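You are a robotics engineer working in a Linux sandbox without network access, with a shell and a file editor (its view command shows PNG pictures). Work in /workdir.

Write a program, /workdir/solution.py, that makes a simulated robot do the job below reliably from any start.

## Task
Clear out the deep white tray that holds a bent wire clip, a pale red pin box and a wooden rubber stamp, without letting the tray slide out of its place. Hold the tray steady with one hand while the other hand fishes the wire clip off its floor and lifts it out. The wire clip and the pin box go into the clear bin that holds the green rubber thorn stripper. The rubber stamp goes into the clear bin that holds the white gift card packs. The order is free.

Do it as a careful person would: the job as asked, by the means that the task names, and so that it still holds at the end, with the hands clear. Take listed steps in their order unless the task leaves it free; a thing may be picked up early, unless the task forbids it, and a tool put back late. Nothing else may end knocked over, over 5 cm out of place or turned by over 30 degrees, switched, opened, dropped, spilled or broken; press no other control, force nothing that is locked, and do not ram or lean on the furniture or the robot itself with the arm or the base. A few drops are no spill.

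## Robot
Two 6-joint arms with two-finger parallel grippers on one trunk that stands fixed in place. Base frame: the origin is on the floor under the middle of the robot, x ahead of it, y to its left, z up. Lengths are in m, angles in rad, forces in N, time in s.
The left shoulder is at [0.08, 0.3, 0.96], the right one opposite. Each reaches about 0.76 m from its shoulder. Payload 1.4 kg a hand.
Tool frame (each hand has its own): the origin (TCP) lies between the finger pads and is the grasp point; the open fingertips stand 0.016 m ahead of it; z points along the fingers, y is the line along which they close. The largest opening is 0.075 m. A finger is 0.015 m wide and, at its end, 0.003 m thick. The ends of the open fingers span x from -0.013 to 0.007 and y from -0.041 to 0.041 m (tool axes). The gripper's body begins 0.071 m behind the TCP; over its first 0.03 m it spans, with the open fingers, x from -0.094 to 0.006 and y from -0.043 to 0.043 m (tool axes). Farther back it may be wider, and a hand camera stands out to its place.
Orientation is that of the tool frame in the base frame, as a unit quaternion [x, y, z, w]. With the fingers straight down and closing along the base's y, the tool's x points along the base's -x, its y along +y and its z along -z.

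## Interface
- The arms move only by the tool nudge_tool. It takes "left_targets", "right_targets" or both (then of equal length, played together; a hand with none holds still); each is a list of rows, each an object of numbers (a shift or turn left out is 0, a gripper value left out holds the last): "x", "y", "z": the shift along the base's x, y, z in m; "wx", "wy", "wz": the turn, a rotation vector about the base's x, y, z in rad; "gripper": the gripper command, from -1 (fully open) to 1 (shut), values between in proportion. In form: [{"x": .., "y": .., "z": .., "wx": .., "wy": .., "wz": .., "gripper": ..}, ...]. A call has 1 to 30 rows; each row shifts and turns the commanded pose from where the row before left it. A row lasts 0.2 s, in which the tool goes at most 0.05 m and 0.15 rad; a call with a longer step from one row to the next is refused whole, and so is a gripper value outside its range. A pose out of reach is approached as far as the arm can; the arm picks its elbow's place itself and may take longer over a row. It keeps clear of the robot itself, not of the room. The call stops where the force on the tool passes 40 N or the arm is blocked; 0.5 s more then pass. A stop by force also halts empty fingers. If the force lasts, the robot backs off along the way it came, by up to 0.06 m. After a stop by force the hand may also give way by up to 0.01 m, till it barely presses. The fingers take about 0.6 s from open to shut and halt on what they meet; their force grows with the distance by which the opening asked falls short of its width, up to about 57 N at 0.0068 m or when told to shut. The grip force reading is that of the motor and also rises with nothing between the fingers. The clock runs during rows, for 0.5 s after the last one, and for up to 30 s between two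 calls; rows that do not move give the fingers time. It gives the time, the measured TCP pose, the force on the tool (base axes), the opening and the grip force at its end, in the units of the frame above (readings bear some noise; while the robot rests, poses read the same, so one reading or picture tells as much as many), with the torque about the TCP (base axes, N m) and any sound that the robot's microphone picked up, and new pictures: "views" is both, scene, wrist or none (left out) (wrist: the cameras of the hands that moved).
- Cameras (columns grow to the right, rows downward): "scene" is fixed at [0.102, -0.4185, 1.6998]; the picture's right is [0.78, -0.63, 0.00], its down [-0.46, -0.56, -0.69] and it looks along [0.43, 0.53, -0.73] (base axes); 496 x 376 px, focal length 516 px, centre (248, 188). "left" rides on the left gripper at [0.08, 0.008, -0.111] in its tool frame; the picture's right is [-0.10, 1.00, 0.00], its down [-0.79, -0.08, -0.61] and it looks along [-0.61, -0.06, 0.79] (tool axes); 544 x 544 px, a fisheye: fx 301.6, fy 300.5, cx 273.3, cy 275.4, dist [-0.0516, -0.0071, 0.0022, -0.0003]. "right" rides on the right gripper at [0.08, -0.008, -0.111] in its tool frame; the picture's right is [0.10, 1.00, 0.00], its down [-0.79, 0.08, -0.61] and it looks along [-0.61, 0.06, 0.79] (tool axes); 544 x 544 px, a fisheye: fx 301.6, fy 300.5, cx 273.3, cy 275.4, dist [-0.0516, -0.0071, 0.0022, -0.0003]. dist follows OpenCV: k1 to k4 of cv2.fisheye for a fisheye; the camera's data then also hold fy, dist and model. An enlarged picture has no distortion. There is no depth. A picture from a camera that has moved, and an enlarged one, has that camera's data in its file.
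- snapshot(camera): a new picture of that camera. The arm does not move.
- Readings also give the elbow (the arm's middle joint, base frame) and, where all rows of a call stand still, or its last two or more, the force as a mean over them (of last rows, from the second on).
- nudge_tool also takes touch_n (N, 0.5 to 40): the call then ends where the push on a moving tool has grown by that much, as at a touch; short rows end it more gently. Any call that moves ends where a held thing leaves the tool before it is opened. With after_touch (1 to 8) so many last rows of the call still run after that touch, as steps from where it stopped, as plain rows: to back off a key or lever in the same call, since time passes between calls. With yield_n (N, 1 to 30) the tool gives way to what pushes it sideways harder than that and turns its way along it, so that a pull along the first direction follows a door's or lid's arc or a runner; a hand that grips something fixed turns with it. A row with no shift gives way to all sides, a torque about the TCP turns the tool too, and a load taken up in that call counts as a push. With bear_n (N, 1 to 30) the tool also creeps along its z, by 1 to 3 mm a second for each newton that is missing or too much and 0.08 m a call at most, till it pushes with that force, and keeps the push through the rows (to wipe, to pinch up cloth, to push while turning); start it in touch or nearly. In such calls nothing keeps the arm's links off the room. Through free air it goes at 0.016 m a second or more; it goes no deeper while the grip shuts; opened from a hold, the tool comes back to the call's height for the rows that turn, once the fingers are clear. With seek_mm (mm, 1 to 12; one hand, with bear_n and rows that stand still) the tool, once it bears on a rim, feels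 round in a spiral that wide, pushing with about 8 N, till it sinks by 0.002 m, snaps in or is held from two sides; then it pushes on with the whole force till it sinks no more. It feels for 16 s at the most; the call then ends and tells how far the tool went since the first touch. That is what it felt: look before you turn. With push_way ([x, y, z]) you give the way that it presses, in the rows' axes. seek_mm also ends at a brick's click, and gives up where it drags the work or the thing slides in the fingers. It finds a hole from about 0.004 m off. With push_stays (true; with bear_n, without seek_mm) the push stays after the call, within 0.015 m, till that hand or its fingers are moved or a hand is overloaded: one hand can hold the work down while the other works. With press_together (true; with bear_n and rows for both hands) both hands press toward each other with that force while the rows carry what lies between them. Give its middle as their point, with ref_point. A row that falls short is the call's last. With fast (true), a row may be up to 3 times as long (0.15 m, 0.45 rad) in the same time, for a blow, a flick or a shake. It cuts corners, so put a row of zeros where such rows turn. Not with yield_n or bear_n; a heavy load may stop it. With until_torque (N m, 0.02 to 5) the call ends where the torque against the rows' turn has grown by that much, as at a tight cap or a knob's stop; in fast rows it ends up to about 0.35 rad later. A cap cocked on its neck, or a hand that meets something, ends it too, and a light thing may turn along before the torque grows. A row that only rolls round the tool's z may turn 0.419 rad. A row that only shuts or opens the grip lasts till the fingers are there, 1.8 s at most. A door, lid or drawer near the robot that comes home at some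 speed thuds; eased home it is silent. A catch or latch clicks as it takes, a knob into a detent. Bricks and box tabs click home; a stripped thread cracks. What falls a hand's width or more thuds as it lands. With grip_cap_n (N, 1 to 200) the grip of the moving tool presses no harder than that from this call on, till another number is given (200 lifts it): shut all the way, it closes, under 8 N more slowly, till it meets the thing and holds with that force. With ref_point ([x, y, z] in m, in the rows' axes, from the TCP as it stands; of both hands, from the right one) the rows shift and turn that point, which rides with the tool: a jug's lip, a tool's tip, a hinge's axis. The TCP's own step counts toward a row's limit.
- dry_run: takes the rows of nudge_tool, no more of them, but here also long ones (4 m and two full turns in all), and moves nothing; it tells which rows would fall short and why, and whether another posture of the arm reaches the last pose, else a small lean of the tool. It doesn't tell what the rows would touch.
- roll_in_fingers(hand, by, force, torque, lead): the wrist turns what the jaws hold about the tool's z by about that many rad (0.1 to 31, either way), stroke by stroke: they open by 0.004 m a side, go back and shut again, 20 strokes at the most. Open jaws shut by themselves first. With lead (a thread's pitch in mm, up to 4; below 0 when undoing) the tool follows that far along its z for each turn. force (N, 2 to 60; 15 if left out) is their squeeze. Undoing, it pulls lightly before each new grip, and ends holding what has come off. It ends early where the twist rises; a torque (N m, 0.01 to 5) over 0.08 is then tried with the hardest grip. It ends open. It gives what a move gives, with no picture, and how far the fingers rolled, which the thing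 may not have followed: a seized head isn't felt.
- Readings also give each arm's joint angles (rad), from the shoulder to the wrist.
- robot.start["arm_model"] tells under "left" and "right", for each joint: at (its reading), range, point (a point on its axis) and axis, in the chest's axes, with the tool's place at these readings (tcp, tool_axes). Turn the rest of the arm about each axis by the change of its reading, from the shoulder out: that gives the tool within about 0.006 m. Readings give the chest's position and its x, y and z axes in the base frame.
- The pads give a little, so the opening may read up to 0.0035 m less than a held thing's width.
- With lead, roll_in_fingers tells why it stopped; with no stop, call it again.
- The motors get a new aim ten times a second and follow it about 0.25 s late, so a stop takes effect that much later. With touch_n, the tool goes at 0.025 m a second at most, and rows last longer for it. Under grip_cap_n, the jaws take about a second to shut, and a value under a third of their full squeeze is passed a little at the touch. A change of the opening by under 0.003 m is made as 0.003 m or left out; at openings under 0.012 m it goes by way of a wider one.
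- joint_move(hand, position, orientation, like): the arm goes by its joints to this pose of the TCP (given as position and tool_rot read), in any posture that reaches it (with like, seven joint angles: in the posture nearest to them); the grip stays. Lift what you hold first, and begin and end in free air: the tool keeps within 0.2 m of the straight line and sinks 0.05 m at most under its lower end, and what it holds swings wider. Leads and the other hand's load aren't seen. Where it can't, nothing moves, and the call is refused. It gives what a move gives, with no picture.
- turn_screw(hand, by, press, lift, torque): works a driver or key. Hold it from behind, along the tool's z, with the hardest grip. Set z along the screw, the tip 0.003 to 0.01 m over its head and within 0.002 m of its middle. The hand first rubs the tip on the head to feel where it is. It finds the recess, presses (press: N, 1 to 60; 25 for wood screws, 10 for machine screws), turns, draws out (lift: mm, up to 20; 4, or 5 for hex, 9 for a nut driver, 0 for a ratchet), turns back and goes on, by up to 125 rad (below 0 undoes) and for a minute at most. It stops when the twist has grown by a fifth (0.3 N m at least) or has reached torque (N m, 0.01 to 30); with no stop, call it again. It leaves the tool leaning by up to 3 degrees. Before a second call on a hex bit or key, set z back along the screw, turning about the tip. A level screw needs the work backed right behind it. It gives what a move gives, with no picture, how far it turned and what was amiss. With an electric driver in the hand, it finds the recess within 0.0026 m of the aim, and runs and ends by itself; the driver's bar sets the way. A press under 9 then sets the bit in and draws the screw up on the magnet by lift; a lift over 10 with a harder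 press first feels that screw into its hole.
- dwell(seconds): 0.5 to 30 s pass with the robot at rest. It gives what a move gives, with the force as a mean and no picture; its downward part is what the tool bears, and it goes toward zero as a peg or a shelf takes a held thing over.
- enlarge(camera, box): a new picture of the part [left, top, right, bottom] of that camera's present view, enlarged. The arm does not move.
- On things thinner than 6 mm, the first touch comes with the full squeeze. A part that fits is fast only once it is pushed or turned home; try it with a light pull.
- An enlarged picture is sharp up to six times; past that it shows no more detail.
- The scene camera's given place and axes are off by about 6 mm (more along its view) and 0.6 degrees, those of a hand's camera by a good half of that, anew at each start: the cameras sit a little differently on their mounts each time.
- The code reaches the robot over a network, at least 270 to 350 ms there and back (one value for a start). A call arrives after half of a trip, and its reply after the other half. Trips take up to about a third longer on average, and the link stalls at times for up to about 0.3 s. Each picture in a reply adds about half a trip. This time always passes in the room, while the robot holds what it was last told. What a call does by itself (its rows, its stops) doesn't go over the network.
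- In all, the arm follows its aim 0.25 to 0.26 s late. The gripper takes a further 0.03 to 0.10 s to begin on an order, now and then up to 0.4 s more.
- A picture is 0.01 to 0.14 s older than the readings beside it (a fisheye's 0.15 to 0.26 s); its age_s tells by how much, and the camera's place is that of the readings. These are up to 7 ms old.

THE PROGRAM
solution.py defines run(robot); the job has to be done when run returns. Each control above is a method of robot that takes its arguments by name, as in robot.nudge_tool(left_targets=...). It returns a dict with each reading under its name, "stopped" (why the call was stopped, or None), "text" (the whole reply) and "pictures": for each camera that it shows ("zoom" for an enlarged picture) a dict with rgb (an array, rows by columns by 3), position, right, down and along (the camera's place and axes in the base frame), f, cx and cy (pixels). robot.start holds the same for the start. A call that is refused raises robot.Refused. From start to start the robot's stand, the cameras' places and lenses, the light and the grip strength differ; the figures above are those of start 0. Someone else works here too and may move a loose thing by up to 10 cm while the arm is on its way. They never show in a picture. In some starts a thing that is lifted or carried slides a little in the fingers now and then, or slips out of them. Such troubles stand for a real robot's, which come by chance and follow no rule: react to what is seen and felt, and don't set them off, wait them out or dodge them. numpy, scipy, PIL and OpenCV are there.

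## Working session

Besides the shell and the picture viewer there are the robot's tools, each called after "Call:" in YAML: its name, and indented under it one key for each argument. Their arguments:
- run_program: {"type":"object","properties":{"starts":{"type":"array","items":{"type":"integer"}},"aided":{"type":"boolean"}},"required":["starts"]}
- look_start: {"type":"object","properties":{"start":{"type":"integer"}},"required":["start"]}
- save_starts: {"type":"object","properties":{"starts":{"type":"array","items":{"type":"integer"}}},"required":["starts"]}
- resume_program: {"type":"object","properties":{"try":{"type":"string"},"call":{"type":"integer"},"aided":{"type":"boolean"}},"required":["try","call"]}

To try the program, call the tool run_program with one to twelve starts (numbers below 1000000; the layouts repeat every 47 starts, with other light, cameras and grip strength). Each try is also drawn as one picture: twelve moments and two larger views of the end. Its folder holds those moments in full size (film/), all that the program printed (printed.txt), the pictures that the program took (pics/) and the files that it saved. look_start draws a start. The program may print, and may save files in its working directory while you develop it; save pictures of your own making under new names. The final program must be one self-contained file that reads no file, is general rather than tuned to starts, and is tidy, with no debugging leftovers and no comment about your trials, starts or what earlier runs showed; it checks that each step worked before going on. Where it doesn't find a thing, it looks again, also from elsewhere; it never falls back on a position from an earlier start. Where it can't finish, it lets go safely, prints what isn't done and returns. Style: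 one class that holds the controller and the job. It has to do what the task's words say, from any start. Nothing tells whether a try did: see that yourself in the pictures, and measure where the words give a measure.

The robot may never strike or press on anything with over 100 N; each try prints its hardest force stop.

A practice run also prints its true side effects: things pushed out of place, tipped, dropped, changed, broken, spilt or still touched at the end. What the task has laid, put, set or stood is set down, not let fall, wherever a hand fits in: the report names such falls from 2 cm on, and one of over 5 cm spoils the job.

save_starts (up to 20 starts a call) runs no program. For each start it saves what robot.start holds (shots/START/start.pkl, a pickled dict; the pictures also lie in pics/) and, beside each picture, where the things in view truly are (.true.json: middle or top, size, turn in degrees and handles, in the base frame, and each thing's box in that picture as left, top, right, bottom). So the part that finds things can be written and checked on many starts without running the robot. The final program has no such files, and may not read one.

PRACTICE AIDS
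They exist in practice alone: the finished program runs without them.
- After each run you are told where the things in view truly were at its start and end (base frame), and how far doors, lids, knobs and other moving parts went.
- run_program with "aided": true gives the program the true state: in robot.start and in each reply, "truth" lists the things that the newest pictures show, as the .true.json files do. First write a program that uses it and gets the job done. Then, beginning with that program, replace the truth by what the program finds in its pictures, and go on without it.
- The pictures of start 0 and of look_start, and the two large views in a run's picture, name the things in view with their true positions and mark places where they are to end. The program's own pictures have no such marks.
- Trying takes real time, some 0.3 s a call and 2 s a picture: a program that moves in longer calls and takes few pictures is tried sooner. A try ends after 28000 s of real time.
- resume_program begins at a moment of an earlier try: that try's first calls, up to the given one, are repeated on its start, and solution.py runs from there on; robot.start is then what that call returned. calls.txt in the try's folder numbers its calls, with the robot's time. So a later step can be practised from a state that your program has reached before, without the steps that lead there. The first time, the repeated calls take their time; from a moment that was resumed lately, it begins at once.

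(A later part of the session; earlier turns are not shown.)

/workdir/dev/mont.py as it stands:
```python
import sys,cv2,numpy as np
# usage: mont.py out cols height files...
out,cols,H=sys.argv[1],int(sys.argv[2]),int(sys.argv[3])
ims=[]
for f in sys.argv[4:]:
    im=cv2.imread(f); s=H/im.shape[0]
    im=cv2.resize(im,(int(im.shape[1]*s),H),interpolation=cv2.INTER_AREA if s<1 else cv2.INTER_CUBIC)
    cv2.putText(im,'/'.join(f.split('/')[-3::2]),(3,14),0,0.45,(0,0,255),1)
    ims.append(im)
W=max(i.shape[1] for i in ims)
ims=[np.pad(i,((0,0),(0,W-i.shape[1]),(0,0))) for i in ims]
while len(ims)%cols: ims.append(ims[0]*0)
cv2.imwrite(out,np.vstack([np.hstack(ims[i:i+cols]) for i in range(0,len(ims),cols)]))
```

```bash
cd /workdir; cat > dev/base.py <<'E'
import numpy as np, pickle
from scipy.spatial.transform import Rotation as Rot
def rot(v): return Rot.from_rotvec(v).as_matrix()
def tool(head,tilt,roll=0):
    return rot([0,0,np.radians(head)])@rot([0,-np.radians(tilt),0])@np.diag([-1.,1,-1])@rot([0,0,np.radians(roll)])
class B:
    def __init__(s,robot):
        s.r=robot;s.log=[('start',robot.start)];s.last=robot.start
        s.cmd={h:s.pose(h) for h in('left','right')}
        t=robot.start.get('truth',[]); t=t['things'] if isinstance(t,dict) else t
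        s.T={x['name']:x for x in t}
    def pose(s,h): return np.array(s.last[h+'_position']),Rot.from_quat(s.last[h+'_tool_rot']).as_matrix()
    def keep(s,tag,r):
        s.log.append((tag,r))
        if 'left_position' in r: s.last=r
        return r
    def go(s,h,P,R=None,views='none',grip=None,still=1,step=0.04,**kw):
        p0,R0=s.cmd[h]; R=R0 if R is None else R
        d=np.array(P)-p0; w=Rot.from_matrix(R@R0.T).as_rotvec()
        n=int(max(1,np.ceil(np.linalg.norm(d)/step),np.ceil(np.linalg.norm(w)/0.13)))
        rows=[dict(x=d[0]/n,y=d[1]/n,z=d[2]/n,wx=w[0]/n,wy=w[1]/n,wz=w[2]/n) for i in range(n)]+[{'x':0.} for i in range(still)]
        if grip is not None:
            for r in rows:r['gripper']=grip
        r=s.keep((h,np.array(P),R),s.r.nudge_tool(**{h+'_targets':rows},views=views,**kw))
        s.cmd[h]=(np.array(P,float),R)
        p,Rm=s.pose(h)
        ex=[l for l in r['text'].split('\n') if not l.startswith(('left_','right_','chest','time_s')) and 'allow a turn' not in l]
        print(len(s.log)-1,h,'t',r['time_s'],np.round(P,3),'err mm',np.round((p-P)*1e3,1),'deg',np.round(np.degrees(Rot.from_matrix(Rm@R.T).as_rotvec()),1),'F',r[h+'_ft_force'],'w',r[h+'_grip_width'],r[h+'_grasp_force'],r['stopped'],ex)
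        return r
    def zoom(s,P,hw):
        p=s.r.start['pictures']['scene'];d=np.array(P)-p['position'];z=d@p['along']
        u,v=p['cx']+p['f']*d@p['right']/z, p['cy']+p['f']*d@p['down']/z
        h=max(hw*p['f']/z,42)
        u=np.clip(u,h,496-h);v=np.clip(v,h*.758,376-h*.758)
        return s.keep('zoom',s.r.enlarge(camera='scene',box=[int(u-h),int(v-h*0.758),int(u+h),int(v+h*0.758)]))
    def save(s): pickle.dump(s.log,open('log.pkl','wb'))
E
cat dev/base.py > solution.py; cat >> solution.py <<'E'
def run(robot):
    b=B(robot); c=np.array(b.T['ribbon tray']['centre']); y=c[1]
    b.zoom(c,0.19); b.zoom(b.T['bent wire clip']['centre'],0.05); b.zoom(c+[0.02,0.215,0],0.15); b.zoom(c+[0.02,-0.205,0],0.15)
    def look(h,P,R,z=True):
        b.go(h,P,R,views='wrist',still=2)
        if z: b.zoom(np.array(P)+[0,0,0.02],0.12)
    b.go('left',[0.32,0.3,1.04],tool(0,20))
    look('left',[0.53,y+0.055,1.10],tool(-20,50))
    look('left',[0.54,y+0.055,1.03],tool(-20,42))
    b.go('left',[0.54,y+0.055,1.03]);b.go('left',[0.54,y+0.055,1.03])
    look('left',[0.54,y+0.055,0.98],tool(-20,36))
    b.go('left',[0.54,y+0.055,1.03],tool(-20,42))
    look('left',[0.50,y-0.015,1.03],tool(0,45))
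    look('left',[0.54,y+0.055,1.03],tool(-55,44))
    look('left',[0.50,y+0.055,1.10],tool(-25,50,90),False)
    look('left',[0.50,y+0.055,1.10],tool(-25,50,-90),False) if 0 else None
    look('left',[0.56,y+0.2,1.05],tool(0,38))
    b.go('left',[0.36,0.33,1.06],tool(0,30))
    b.go('right',[0.32,-0.3,1.04],tool(0,20))
    look('right',[0.52,y-0.075,1.07],tool(0,46))
    look('right',[0.465,y-0.075,1.02],tool(90,38))
    look('right',[0.6,y-0.205,1.05],tool(0,46))
    b.save()
E
```

```text
(no output)
```

Call:
run_program:
  starts: [2]
  aided: true

```text
start 2: the program ran to its end; ended at 46 s after 29 calls; force stops 0; side effects: none; picture: runs/004_start2/film.png
truly, at the start (base frame, m): rubber stamp middle [0.54, -0.055, 0.943], turned 0.0 degrees; card bin middle [0.56, -0.185, 0.934], turned 90.0 degrees; ribbon tray middle [0.54, 0.02, 0.936], turned 90.0 degrees; bent wire clip middle [0.547, 0.075, 0.913], turned 90.0 degrees; tool bin middle [0.56, 0.235, 0.934], turned 90.0 degrees; pin box middle [0.54, 0.005, 0.924], turned 0.0 degrees; lace roll middle [0.488, 0.275, 0.921], turned 89.0 degrees; gold ring middle [0.527, -0.229, 0.909], turned 130.0 degrees; gold ring middle [0.529, -0.229, 0.912], turned -150.0 degrees; gold ring middle [0.528, -0.215, 0.915], turned -90.0 degrees; gold ring middle [0.529, -0.206, 0.912], turned -130.0 degrees; ring tub middle [0.54, -0.217, 0.926], turned 90.0 degrees; thorn stripper middle [0.549, 0.236, 0.906], turned 89.0 degrees; gold ring middle [0.552, -0.22, 0.915], turned -110.0 degrees; gold ring middle [0.551, -0.206, 0.912], turned -170.0 degrees; gift card pack middle [0.54, -0.178, 0.942], turned 90.0 degrees
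truly, at the end (base frame, m): rubber stamp middle [0.54, -0.055, 0.943], turned 0.0 degrees; card bin middle [0.56, -0.185, 0.934], turned 90.0 degrees; ribbon tray middle [0.54, 0.02, 0.936], turned 90.0 degrees; bent wire clip middle [0.547, 0.075, 0.913], turned 90.0 degrees; tool bin middle [0.56, 0.235, 0.934], turned 90.0 degrees; pin box middle [0.54, 0.005, 0.924], turned 0.0 degrees; gift card pack middle [0.54, -0.161, 0.947], turned 90.0 degrees; gift card pack middle [0.54, -0.178, 0.942], turned 90.0 degrees; ring tub middle [0.54, -0.217, 0.926], turned 90.0 degrees; gold ring middle [0.551, -0.206, 0.912], turned -170.0 degrees; gold ring middle [0.552, -0.22, 0.915], turned -110.0 degrees; gold ring middle [0.553, -0.206, 0.909], turned 110.0 degrees; gold ring middle [0.551, -0.229, 0.912], turned 170.0 degrees; gold ring middle [0.553, -0.229, 0.909], turned 90.0 degrees; gold ring middle [0.528, -0.215, 0.915], turned -90.0 degrees; gold ring middle [0.529, -0.206, 0.912], turned -130.0 degrees
5 left t 3.6 [0.32 0.3  1.04] err mm [ 2.3  2.3 -2.7] deg [ 0.1  0.5 -0.1] F [0.1, -1.3, -2.9] w 0.0749 0.0 None []
6 left t 6.4 [0.53  0.075 1.1  ] err mm [-1.3  3.9 -2.7] deg [-0.3  0.4  0.4] F [-4.1, 2.2, -3.7] w 0.0749 0.0 None []
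8 left t 8.7 [0.54  0.075 1.03 ] err mm [-1.2  1.5  4.5] deg [-0.1 -0.9  0.3] F [-1.6, 0.6, -0.2] w 0.0749 0.1 None []
10 left t 10.6 [0.54  0.075 1.03 ] err mm [-1.2  1.6  4.3] deg [-0.1 -0.9  0.3] F [-2.2, -0.3, 1.4] w 0.0749 0.1 None []
11 left t 11.8 [0.54  0.075 1.03 ] err mm [-1.1  1.7  4.3] deg [-0.1 -0.7  0.3] F [-1.1, -0.5, 0.9] w 0.0749 0.0 None []
12 left t 13.5 [0.54  0.075 0.98 ] err mm [0.2 1.5 6. ] deg [-0.3 -0.9 -0. ] F [-3.7, 1.3, -0.7] w 0.0749 0.0 None []
14 left t 15.6 [0.54  0.075 1.03 ] err mm [  1.9   1.  -12.3] deg [ 0.1  1.4 -0. ] F [0.3, -0.6, -1.4] w 0.0749 0.0 None []
15 left t 17.5 [0.5   0.005 1.03 ] err mm [1.2 2.4 3.9] deg [-0.7 -0.5 -0.3] F [-4.6, 4.1, -2.9] w 0.0749 0.2 None []
17 left t 20.9 [0.54  0.075 1.03 ] err mm [0.2 0.1 2. ] deg [-0.2 -0.7  0.5] F [-3.4, 0.3, -1.0] w 0.0749 0.0 None []
19 left t 24.8 [0.5   0.075 1.1  ] err mm [ 2.  -1.5 -3.9] deg [-0.2  0.9  0.3] F [3.6, -2.0, 0.4] w 0.0749 0.0 None []
20 left t 29.1 [0.56 0.22 1.05] err mm [0.6 0.  3.1] deg [ 0.2 -0.8 -0.2] F [-6.0, 1.5, -2.9] w 0.0749 0.1 None []
22 left t 32.0 [0.36 0.33 1.06] err mm [ 4.3 -1.6  0.4] deg [ 0.1 -0.3  0.5] F [3.0, -0.5, 2.1] w 0.0749 0.0 None []
23 right t 33.9 [ 0.32 -0.3   1.04] err mm [ 0.8  1.4 -4.3] deg [ 0.1  0.7 -0.1] F [-0.8, -0.8, -2.1] w 0.0749 0.0 None []
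24 right t 36.8 [ 0.52  -0.055  1.07 ] err mm [-3.5 -3.2  0.2] deg [0.2 0.1 0.5] F [-5.4, -5.3, -3.7] w 0.0749 0.0 None []
26 right t 41.2 [ 0.465 -0.055  1.02 ] err mm [-1.6 -0.4  3.6] deg [ 0.  -0.5 -0.3] F [-6.1, -1.8, -3.1] w 0.0749 0.1 None []
28 right t 45.7 [ 0.6   -0.185  1.05 ] err mm [0.1 2.1 4.6] deg [ 0.3 -0.4  0.9] F [-6.7, -1.6, -3.3] w 0.0749 0.1 None []
```

```bash
cd /workdir; P=runs/004_start2/pics; python3 dev/mont.py view/m.png 4 400 $P/0{06,08,12,15,17,19,20}_left.png $P/02[468]_right.png; python3 dev/mont.py view/m2.png 3 376 $P/00[1-4]_zoom.png $P/0{13,27}_zoom.png
```

```text
[ WARN:0@0.024] global loadsave.cpp:275 findDecoder imread_('runs/004_start2/pics/008_left.png'): can't open/read file: check file path/integrity
Traceback (most recent call last):
  File "/workdir/dev/mont.py", line 6, in <module>
    im=cv2.imread(f); s=H/im.shape[0]
                          ^^^^^^^^
AttributeError: 'NoneType' object has no attribute 'shape'
[ WARN:0@0.028] global loadsave.cpp:275 findDecoder imread_('runs/004_start2/pics/013_zoom.png'): can't open/read file: check file path/integrity
Traceback (most recent call last):
  File "/workdir/dev/mont.py", line 6, in <module>
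    im=cv2.imread(f); s=H/im.shape[0]
                          ^^^^^^^^
AttributeError: 'NoneType' object has no attribute 'shape'
```

View /workdir/view/m.png

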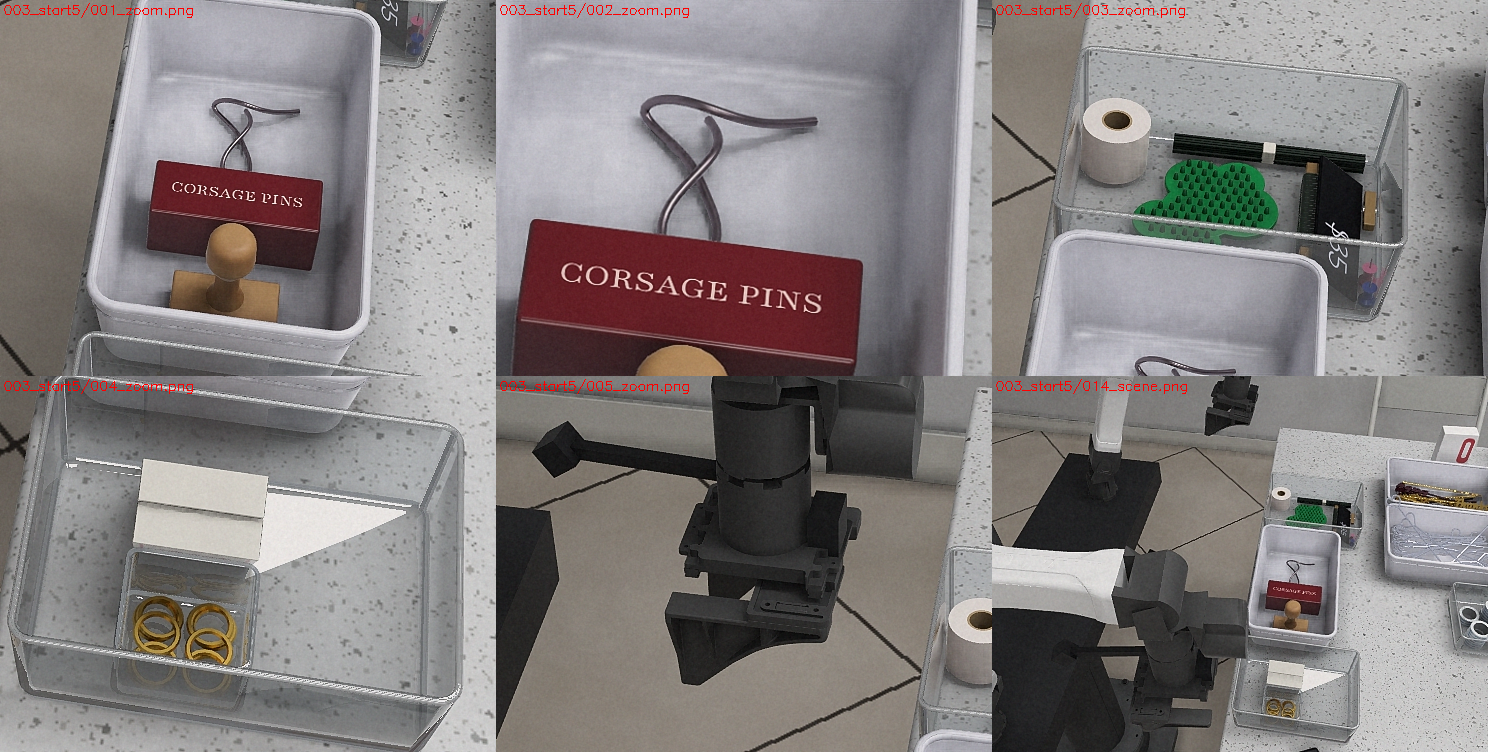

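View /workdir/view/m2.png

```text
The path /workdir/view/m2.png does not exist. Please provide a valid path.
```

```bash
cd /workdir; P=runs/004_start2/pics; ls $P/*.png | xargs -n1 basename | tr '\n' ' '; python3 dev/mont.py view/m.png 4 400 $(ls $P/*_left.png $P/*_right.png | grep -v 000_); Z=($(ls $P/*_zoom.png)); python3 dev/mont.py view/m2.png 3 376 ${Z[@]:0:4} ${Z[6]} ${Z[11]}
```

```text
000_left.png 000_right.png 000_scene.png 001_zoom.png 002_zoom.png 003_zoom.png 004_zoom.png 006_left.png 008_zoom.png 009_left.png 010_zoom.png 014_left.png 015_zoom.png 017_left.png 019_zoom.png 020_left.png 021_zoom.png 022_left.png 024_left.png 025_zoom.png 029_right.png 030_zoom.png 032_right.png 033_zoom.png 034_right.png 036_zoom.png 
```

View /workdir/view/m.png

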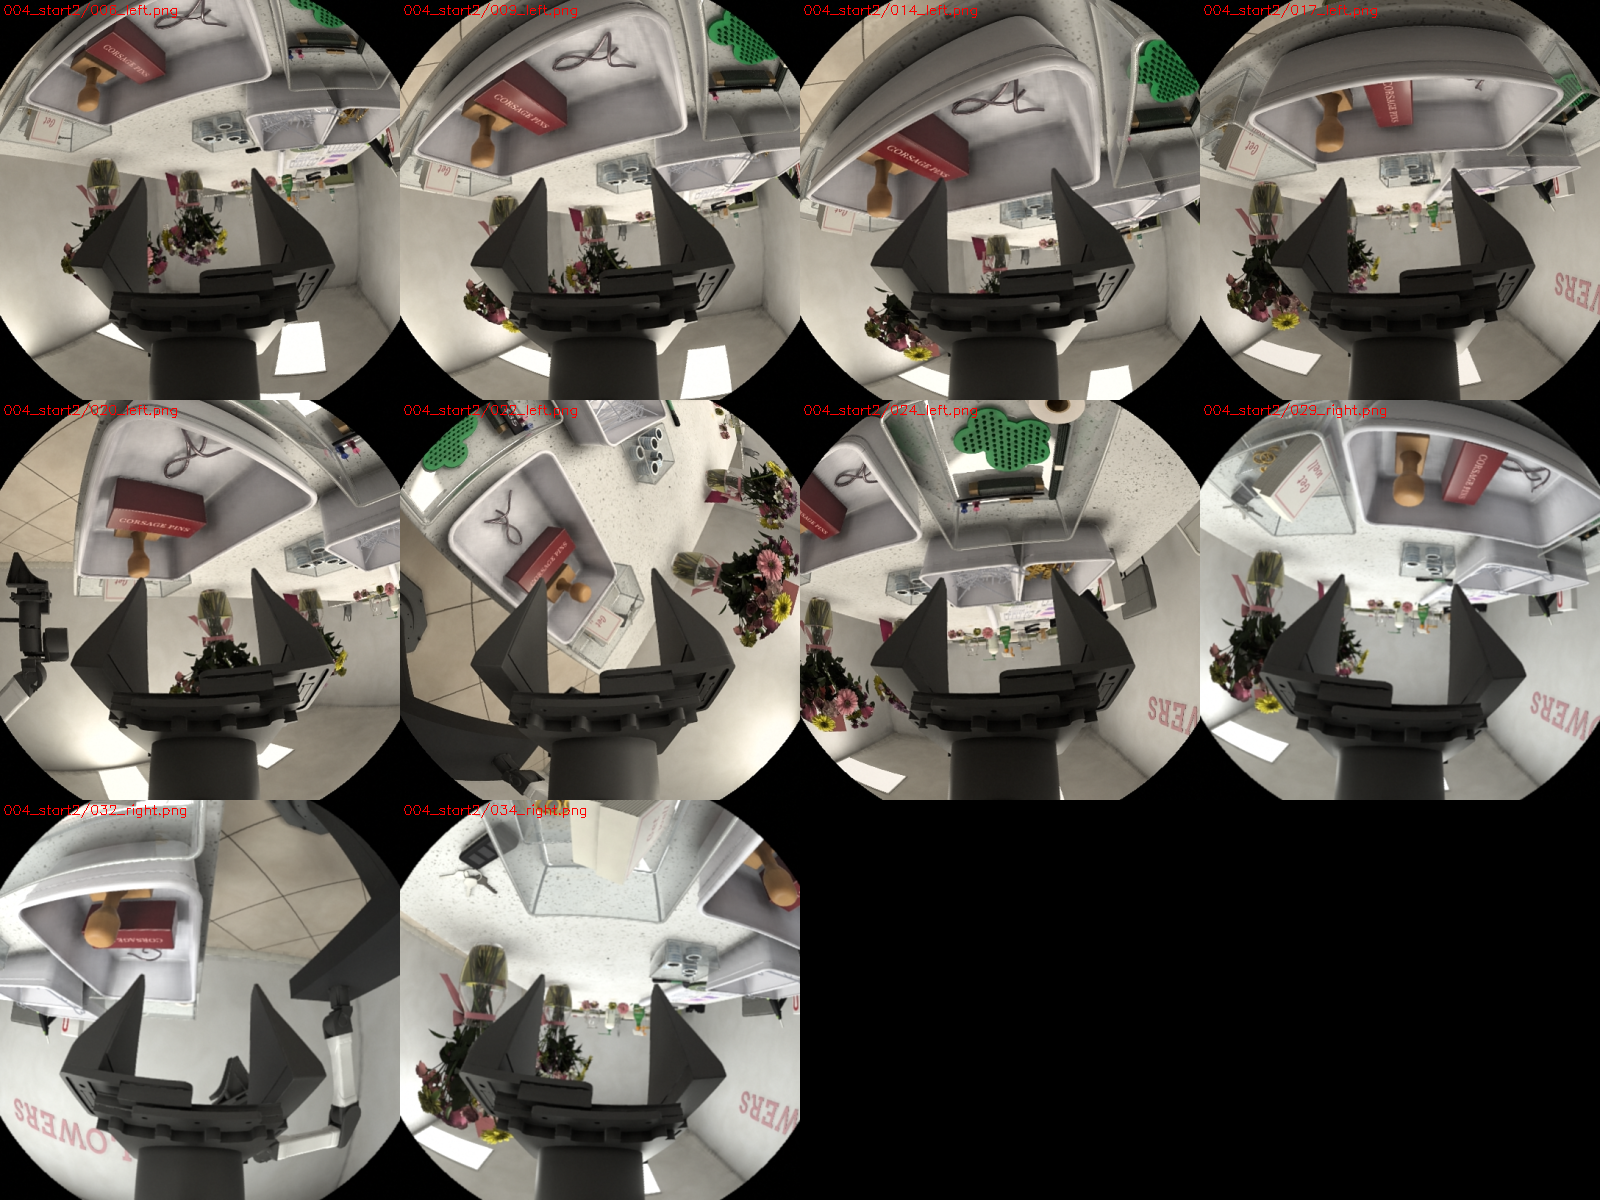

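View /workdir/view/m2.png

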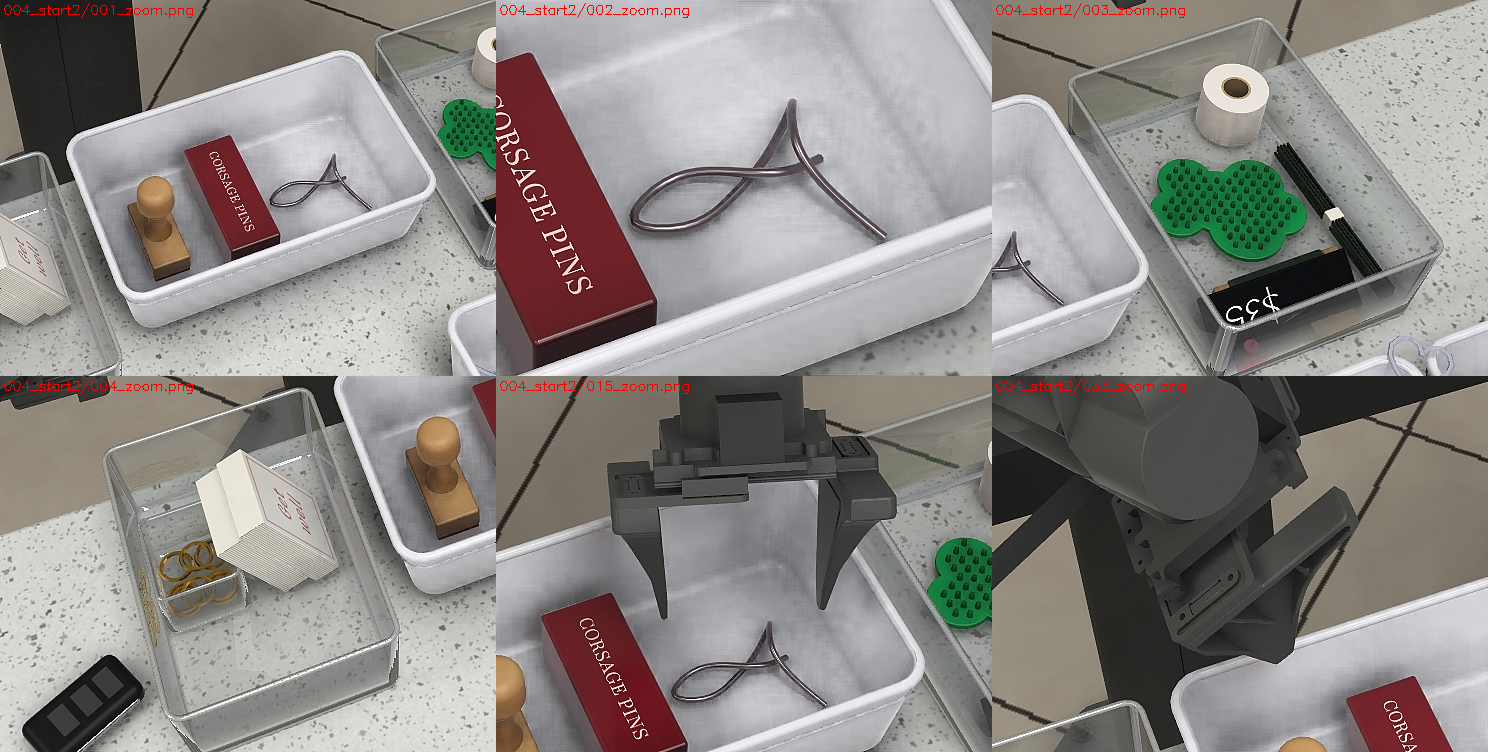

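```bash
cd /workdir; cat > dev/cam.py <<'E'
import numpy as np, cv2, json, pickle
from scipy.spatial.transform import Rotation as Rot
def rot(v): return Rot.from_rotvec(v).as_matrix()
class Cam:
    def __init__(s,p):
        s.rgb=p.get('rgb'); s.pos=np.array(p['position'],float)
        u,_,vt=np.linalg.svd(np.array([p['right'],p['down'],p['along']],float).T); s.R=u@vt
        s.f=np.array([p['f'],p.get('fy',p['f'])]); s.c=np.array([p['cx'],p['cy']]); s.k=np.array(p['dist']) if p.get('model')=='fisheye' else None
    def moved(s,x,about=None):
        import copy; c=copy.copy(s); Q=rot(x[3:6]); a=s.pos if about is None else about
        c.R=Q@s.R; c.pos=a+Q@(s.pos-a)+x[:3]; return c
    def proj(s,P):
        d=(np.asarray(P,float)-s.pos)@s.R
        if s.k is None: return d[...,:2]/d[...,2:]*s.f+s.c
        r=np.hypot(d[...,0],d[...,1])+1e-12; t=np.arctan2(r,d[...,2]); t2=t*t
        td=t*(1+t2*(s.k[0]+t2*(s.k[1]+t2*(s.k[2]+t2*s.k[3]))))
        return d[...,:2]*(td/r)[...,None]*s.f+s.c
    def ray(s,uv):
        m=(np.asarray(uv,float)-s.c)/s.f
        if s.k is None: d=np.concatenate([m,np.ones_like(m[...,:1])],-1)
        else:
            td=np.hypot(m[...,0],m[...,1])+1e-12; t=td.copy()
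            for i in range(8):
                t2=t*t; t=td/(1+t2*(s.k[0]+t2*(s.k[1]+t2*(s.k[2]+t2*s.k[3]))))
            d=np.concatenate([m*(np.sin(t)/td)[...,None],np.cos(t)[...,None]],-1)
        d=d@s.R.T; return d/np.linalg.norm(d,axis=-1,keepdims=True)
    def on(s,uv,z):
        d=s.ray(uv); return s.pos+d*((z-s.pos[2])/d[...,2])[...,None]
    def ortho(s,x0,x1,y0,y1,z,res):
        # picture up = +x, picture right = -y
        X,Y=np.meshgrid(np.arange(x1,x0,-res),np.arange(y1,y0,-res),indexing='ij')
        uv=(s.proj(np.stack([X,Y,X*0+z],-1))-0.5).astype(np.float32)
        return cv2.remap(s.rgb,uv[...,0],uv[...,1],cv2.INTER_LINEAR)
def load(path):
    p=json.load(open(path[:-4]+'.json')); p['rgb']=cv2.imread(path)[...,::-1].copy(); return Cam(p)
def rrect(hx,hy,r,step=0.004):
    pts=[];nr=[]
    for k,(sx,sy) in enumerate([(1,1),(-1,1),(-1,-1),(1,-1)]):
        c=np.array([sx*(hx-r),sy*(hy-r)])
        n=max(2,int(r*1.57/step))
        for a in (k+np.arange(n)/n)*np.pi/2:
            d=np.array([np.cos(a),np.sin(a)]);pts.append(c+r*d);nr.append(d)
        a=(k+1)*np.pi/2;d=np.array([np.cos(a),np.sin(a)]);t=np.array([-d[1],d[0]])
        L=2*((hx if k%2==0 else hy)-r);n=int(L/step)
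        for i in range(n): pts.append(c+r*d+t*L*i/n);nr.append(d)
    return np.array(pts),np.array(nr)
def dots(im,uv,col,k=1,r=1):
    for u,v in uv:
        if np.isfinite(u) and abs(u)<5e3 and abs(v)<5e3: cv2.circle(im,(int((u*k-.5)*16),int((v*k-.5)*16)),int(r*16),col,-1,cv2.LINE_AA,4)
E
cat > dev/t1.py <<'E'
import sys; sys.path.insert(0,'dev')
from cam import *
import glob
P='runs/004_start2/pics/'
p,n=rrect(0.075,0.1225,0.02); R3=np.c_[p+[0.54,0.02],p[:,0]*0+0.972]
ims=[]
for f in ['009_left','017_left','022_left','029_right','032_right','020_left']:
    c=load(P+f+'.png'); im=c.rgb.copy(); dots(im,c.proj(R3),(255,0,0))
    d=json.load(open(P+f+'.json'))
    ims.append(im[:400])
g=np.vstack([np.hstack(ims[:3]),np.hstack(ims[3:])]); cv2.imwrite('view/m.png',g[...,::-1])
ims=[]
for f in [P+'001_zoom.png','runs/003_start5/pics/001_zoom.png']:
    c=load(f); o=c.ortho(0.54-0.1,0.54+0.1,0.02-0.15,0.02+0.15,0.972,0.0004)
    dots(o,np.c_[(0.15-p[:,1])/0.0004,(0.1-p[:,0])/0.0004],(255,0,0)); ims.append(o)
cv2.imwrite('view/m2.png',np.hstack(ims)[...,::-1])
E
python3 dev/t1.py
```

```text
(no output)
```

View /workdir/view/m.png

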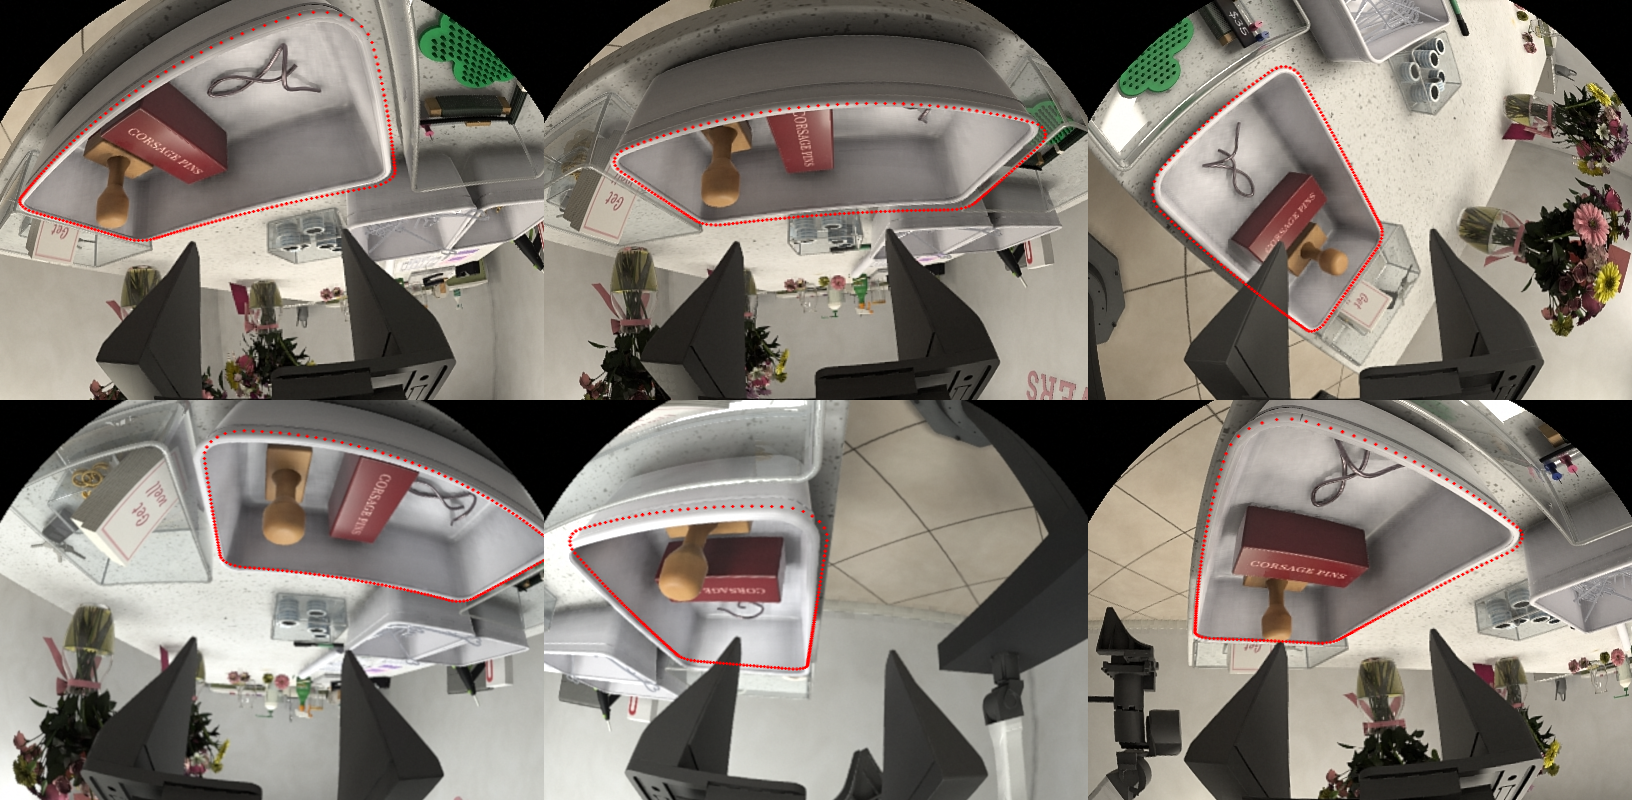

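View /workdir/view/m2.png

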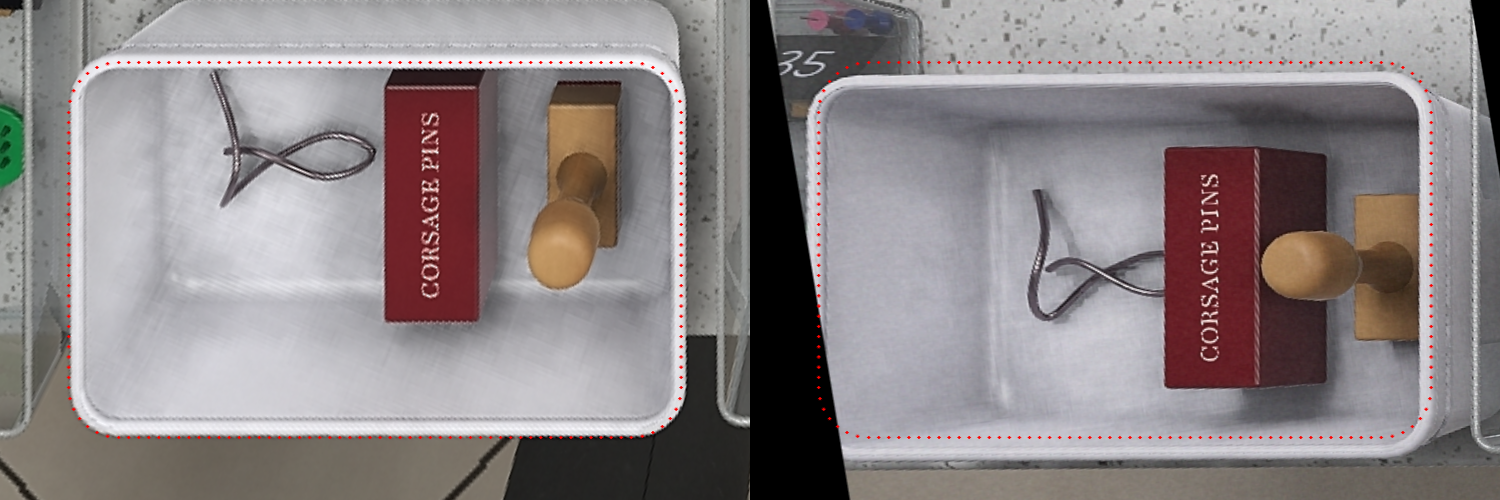

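```bash
cd /workdir; python3 - <<'E'
import cv2,numpy as np
P='runs/004_start2/pics/'
def crop(f,x,y,w,h,k): return cv2.resize(cv2.imread(P+f)[y:y+h,x:x+w],None,fx=k,fy=k,interpolation=cv2.INTER_CUBIC)
a=[crop('032_right.png',130,60,180,130,3),crop('014_left.png',260,50,180,130,3),crop('002_zoom.png',316,200,180,130,3),crop('015_zoom.png',316,220,180,130,3),crop('004_zoom.png',316,100,180,130,3),crop('029_right.png',180,110,180,130,3)]
cv2.imwrite('view/m.png',np.vstack([np.hstack(a[:3]),np.hstack(a[3:])]))
E
```

```text
(no output)
```

View /workdir/view/m.png

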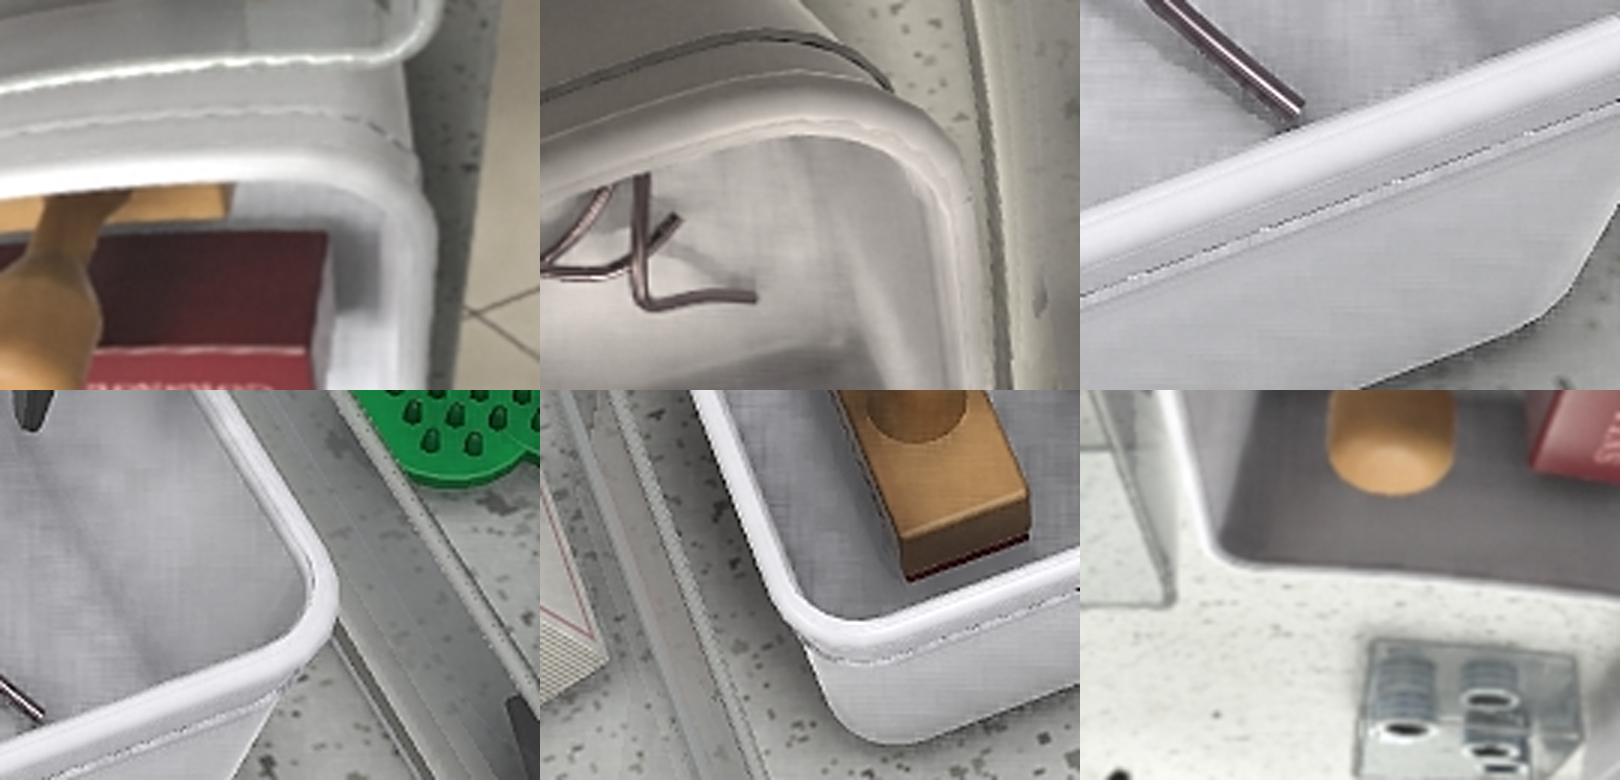

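```bash
cd /workdir; cat dev/base.py > solution.py; sed -i 's/^        print(len(s.log).*$//' solution.py; cat >> solution.py <<'E'
def run(robot):
    b=B(robot); c=np.array(b.T['ribbon tray']['centre']); y=c[1]
    b.zoom(c,0.19); b.zoom(b.T['bent wire clip']['centre'],0.05); b.zoom(c+[0.02,0.215,0],0.15); b.zoom(c+[0.02,-0.205,0],0.15)
    def look(h,P,R,z=False,**k):
        b.go(h,P,R,views='wrist',still=2,**k)
        if z: b.zoom(np.array(P)+[0,0,0.02],0.12)
    b.go('left',[0.32,0.3,1.04],tool(0,20))
    look('left',[0.50,y+0.10,1.10],tool(-25,50,90))
    look('left',[0.50,y+0.055,1.06],tool(-20,44))
    look('left',[0.54,y+0.055,1.0],tool(-20,38))
    look('left',[0.545,y+0.055,0.965],tool(-20,36),True,grip=0.)
    look('left',[0.54,y+0.055,1.02],tool(-55,44),grip=-1)
    look('left',[0.52,y-0.015,1.02],tool(0,48))
    look('left',[0.54,y+0.2,1.03],tool(0,34))
    b.go('left',[0.36,0.33,1.06],tool(0,30))
    b.go('right',[0.32,-0.3,1.04],tool(0,20))
    look('right',[0.54,y-0.16,1.10],tool(15,52,-90))
    look('right',[0.52,y-0.075,1.04],tool(0,42))
    look('right',[0.535,y-0.075,1.005],tool(0,40))
    look('right',[0.465,y-0.06,1.01],tool(90,36))
    look('right',[0.58,y-0.19,1.05],tool(0,46))
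    b.go('right',[0.36,-0.33,1.06],tool(0,30),views='scene')
    for t,r in b.log:
        for p in r.get('pictures',{}).values(): p.pop('rgb',None)
    b.save()
E
```

```text
(no output)
```

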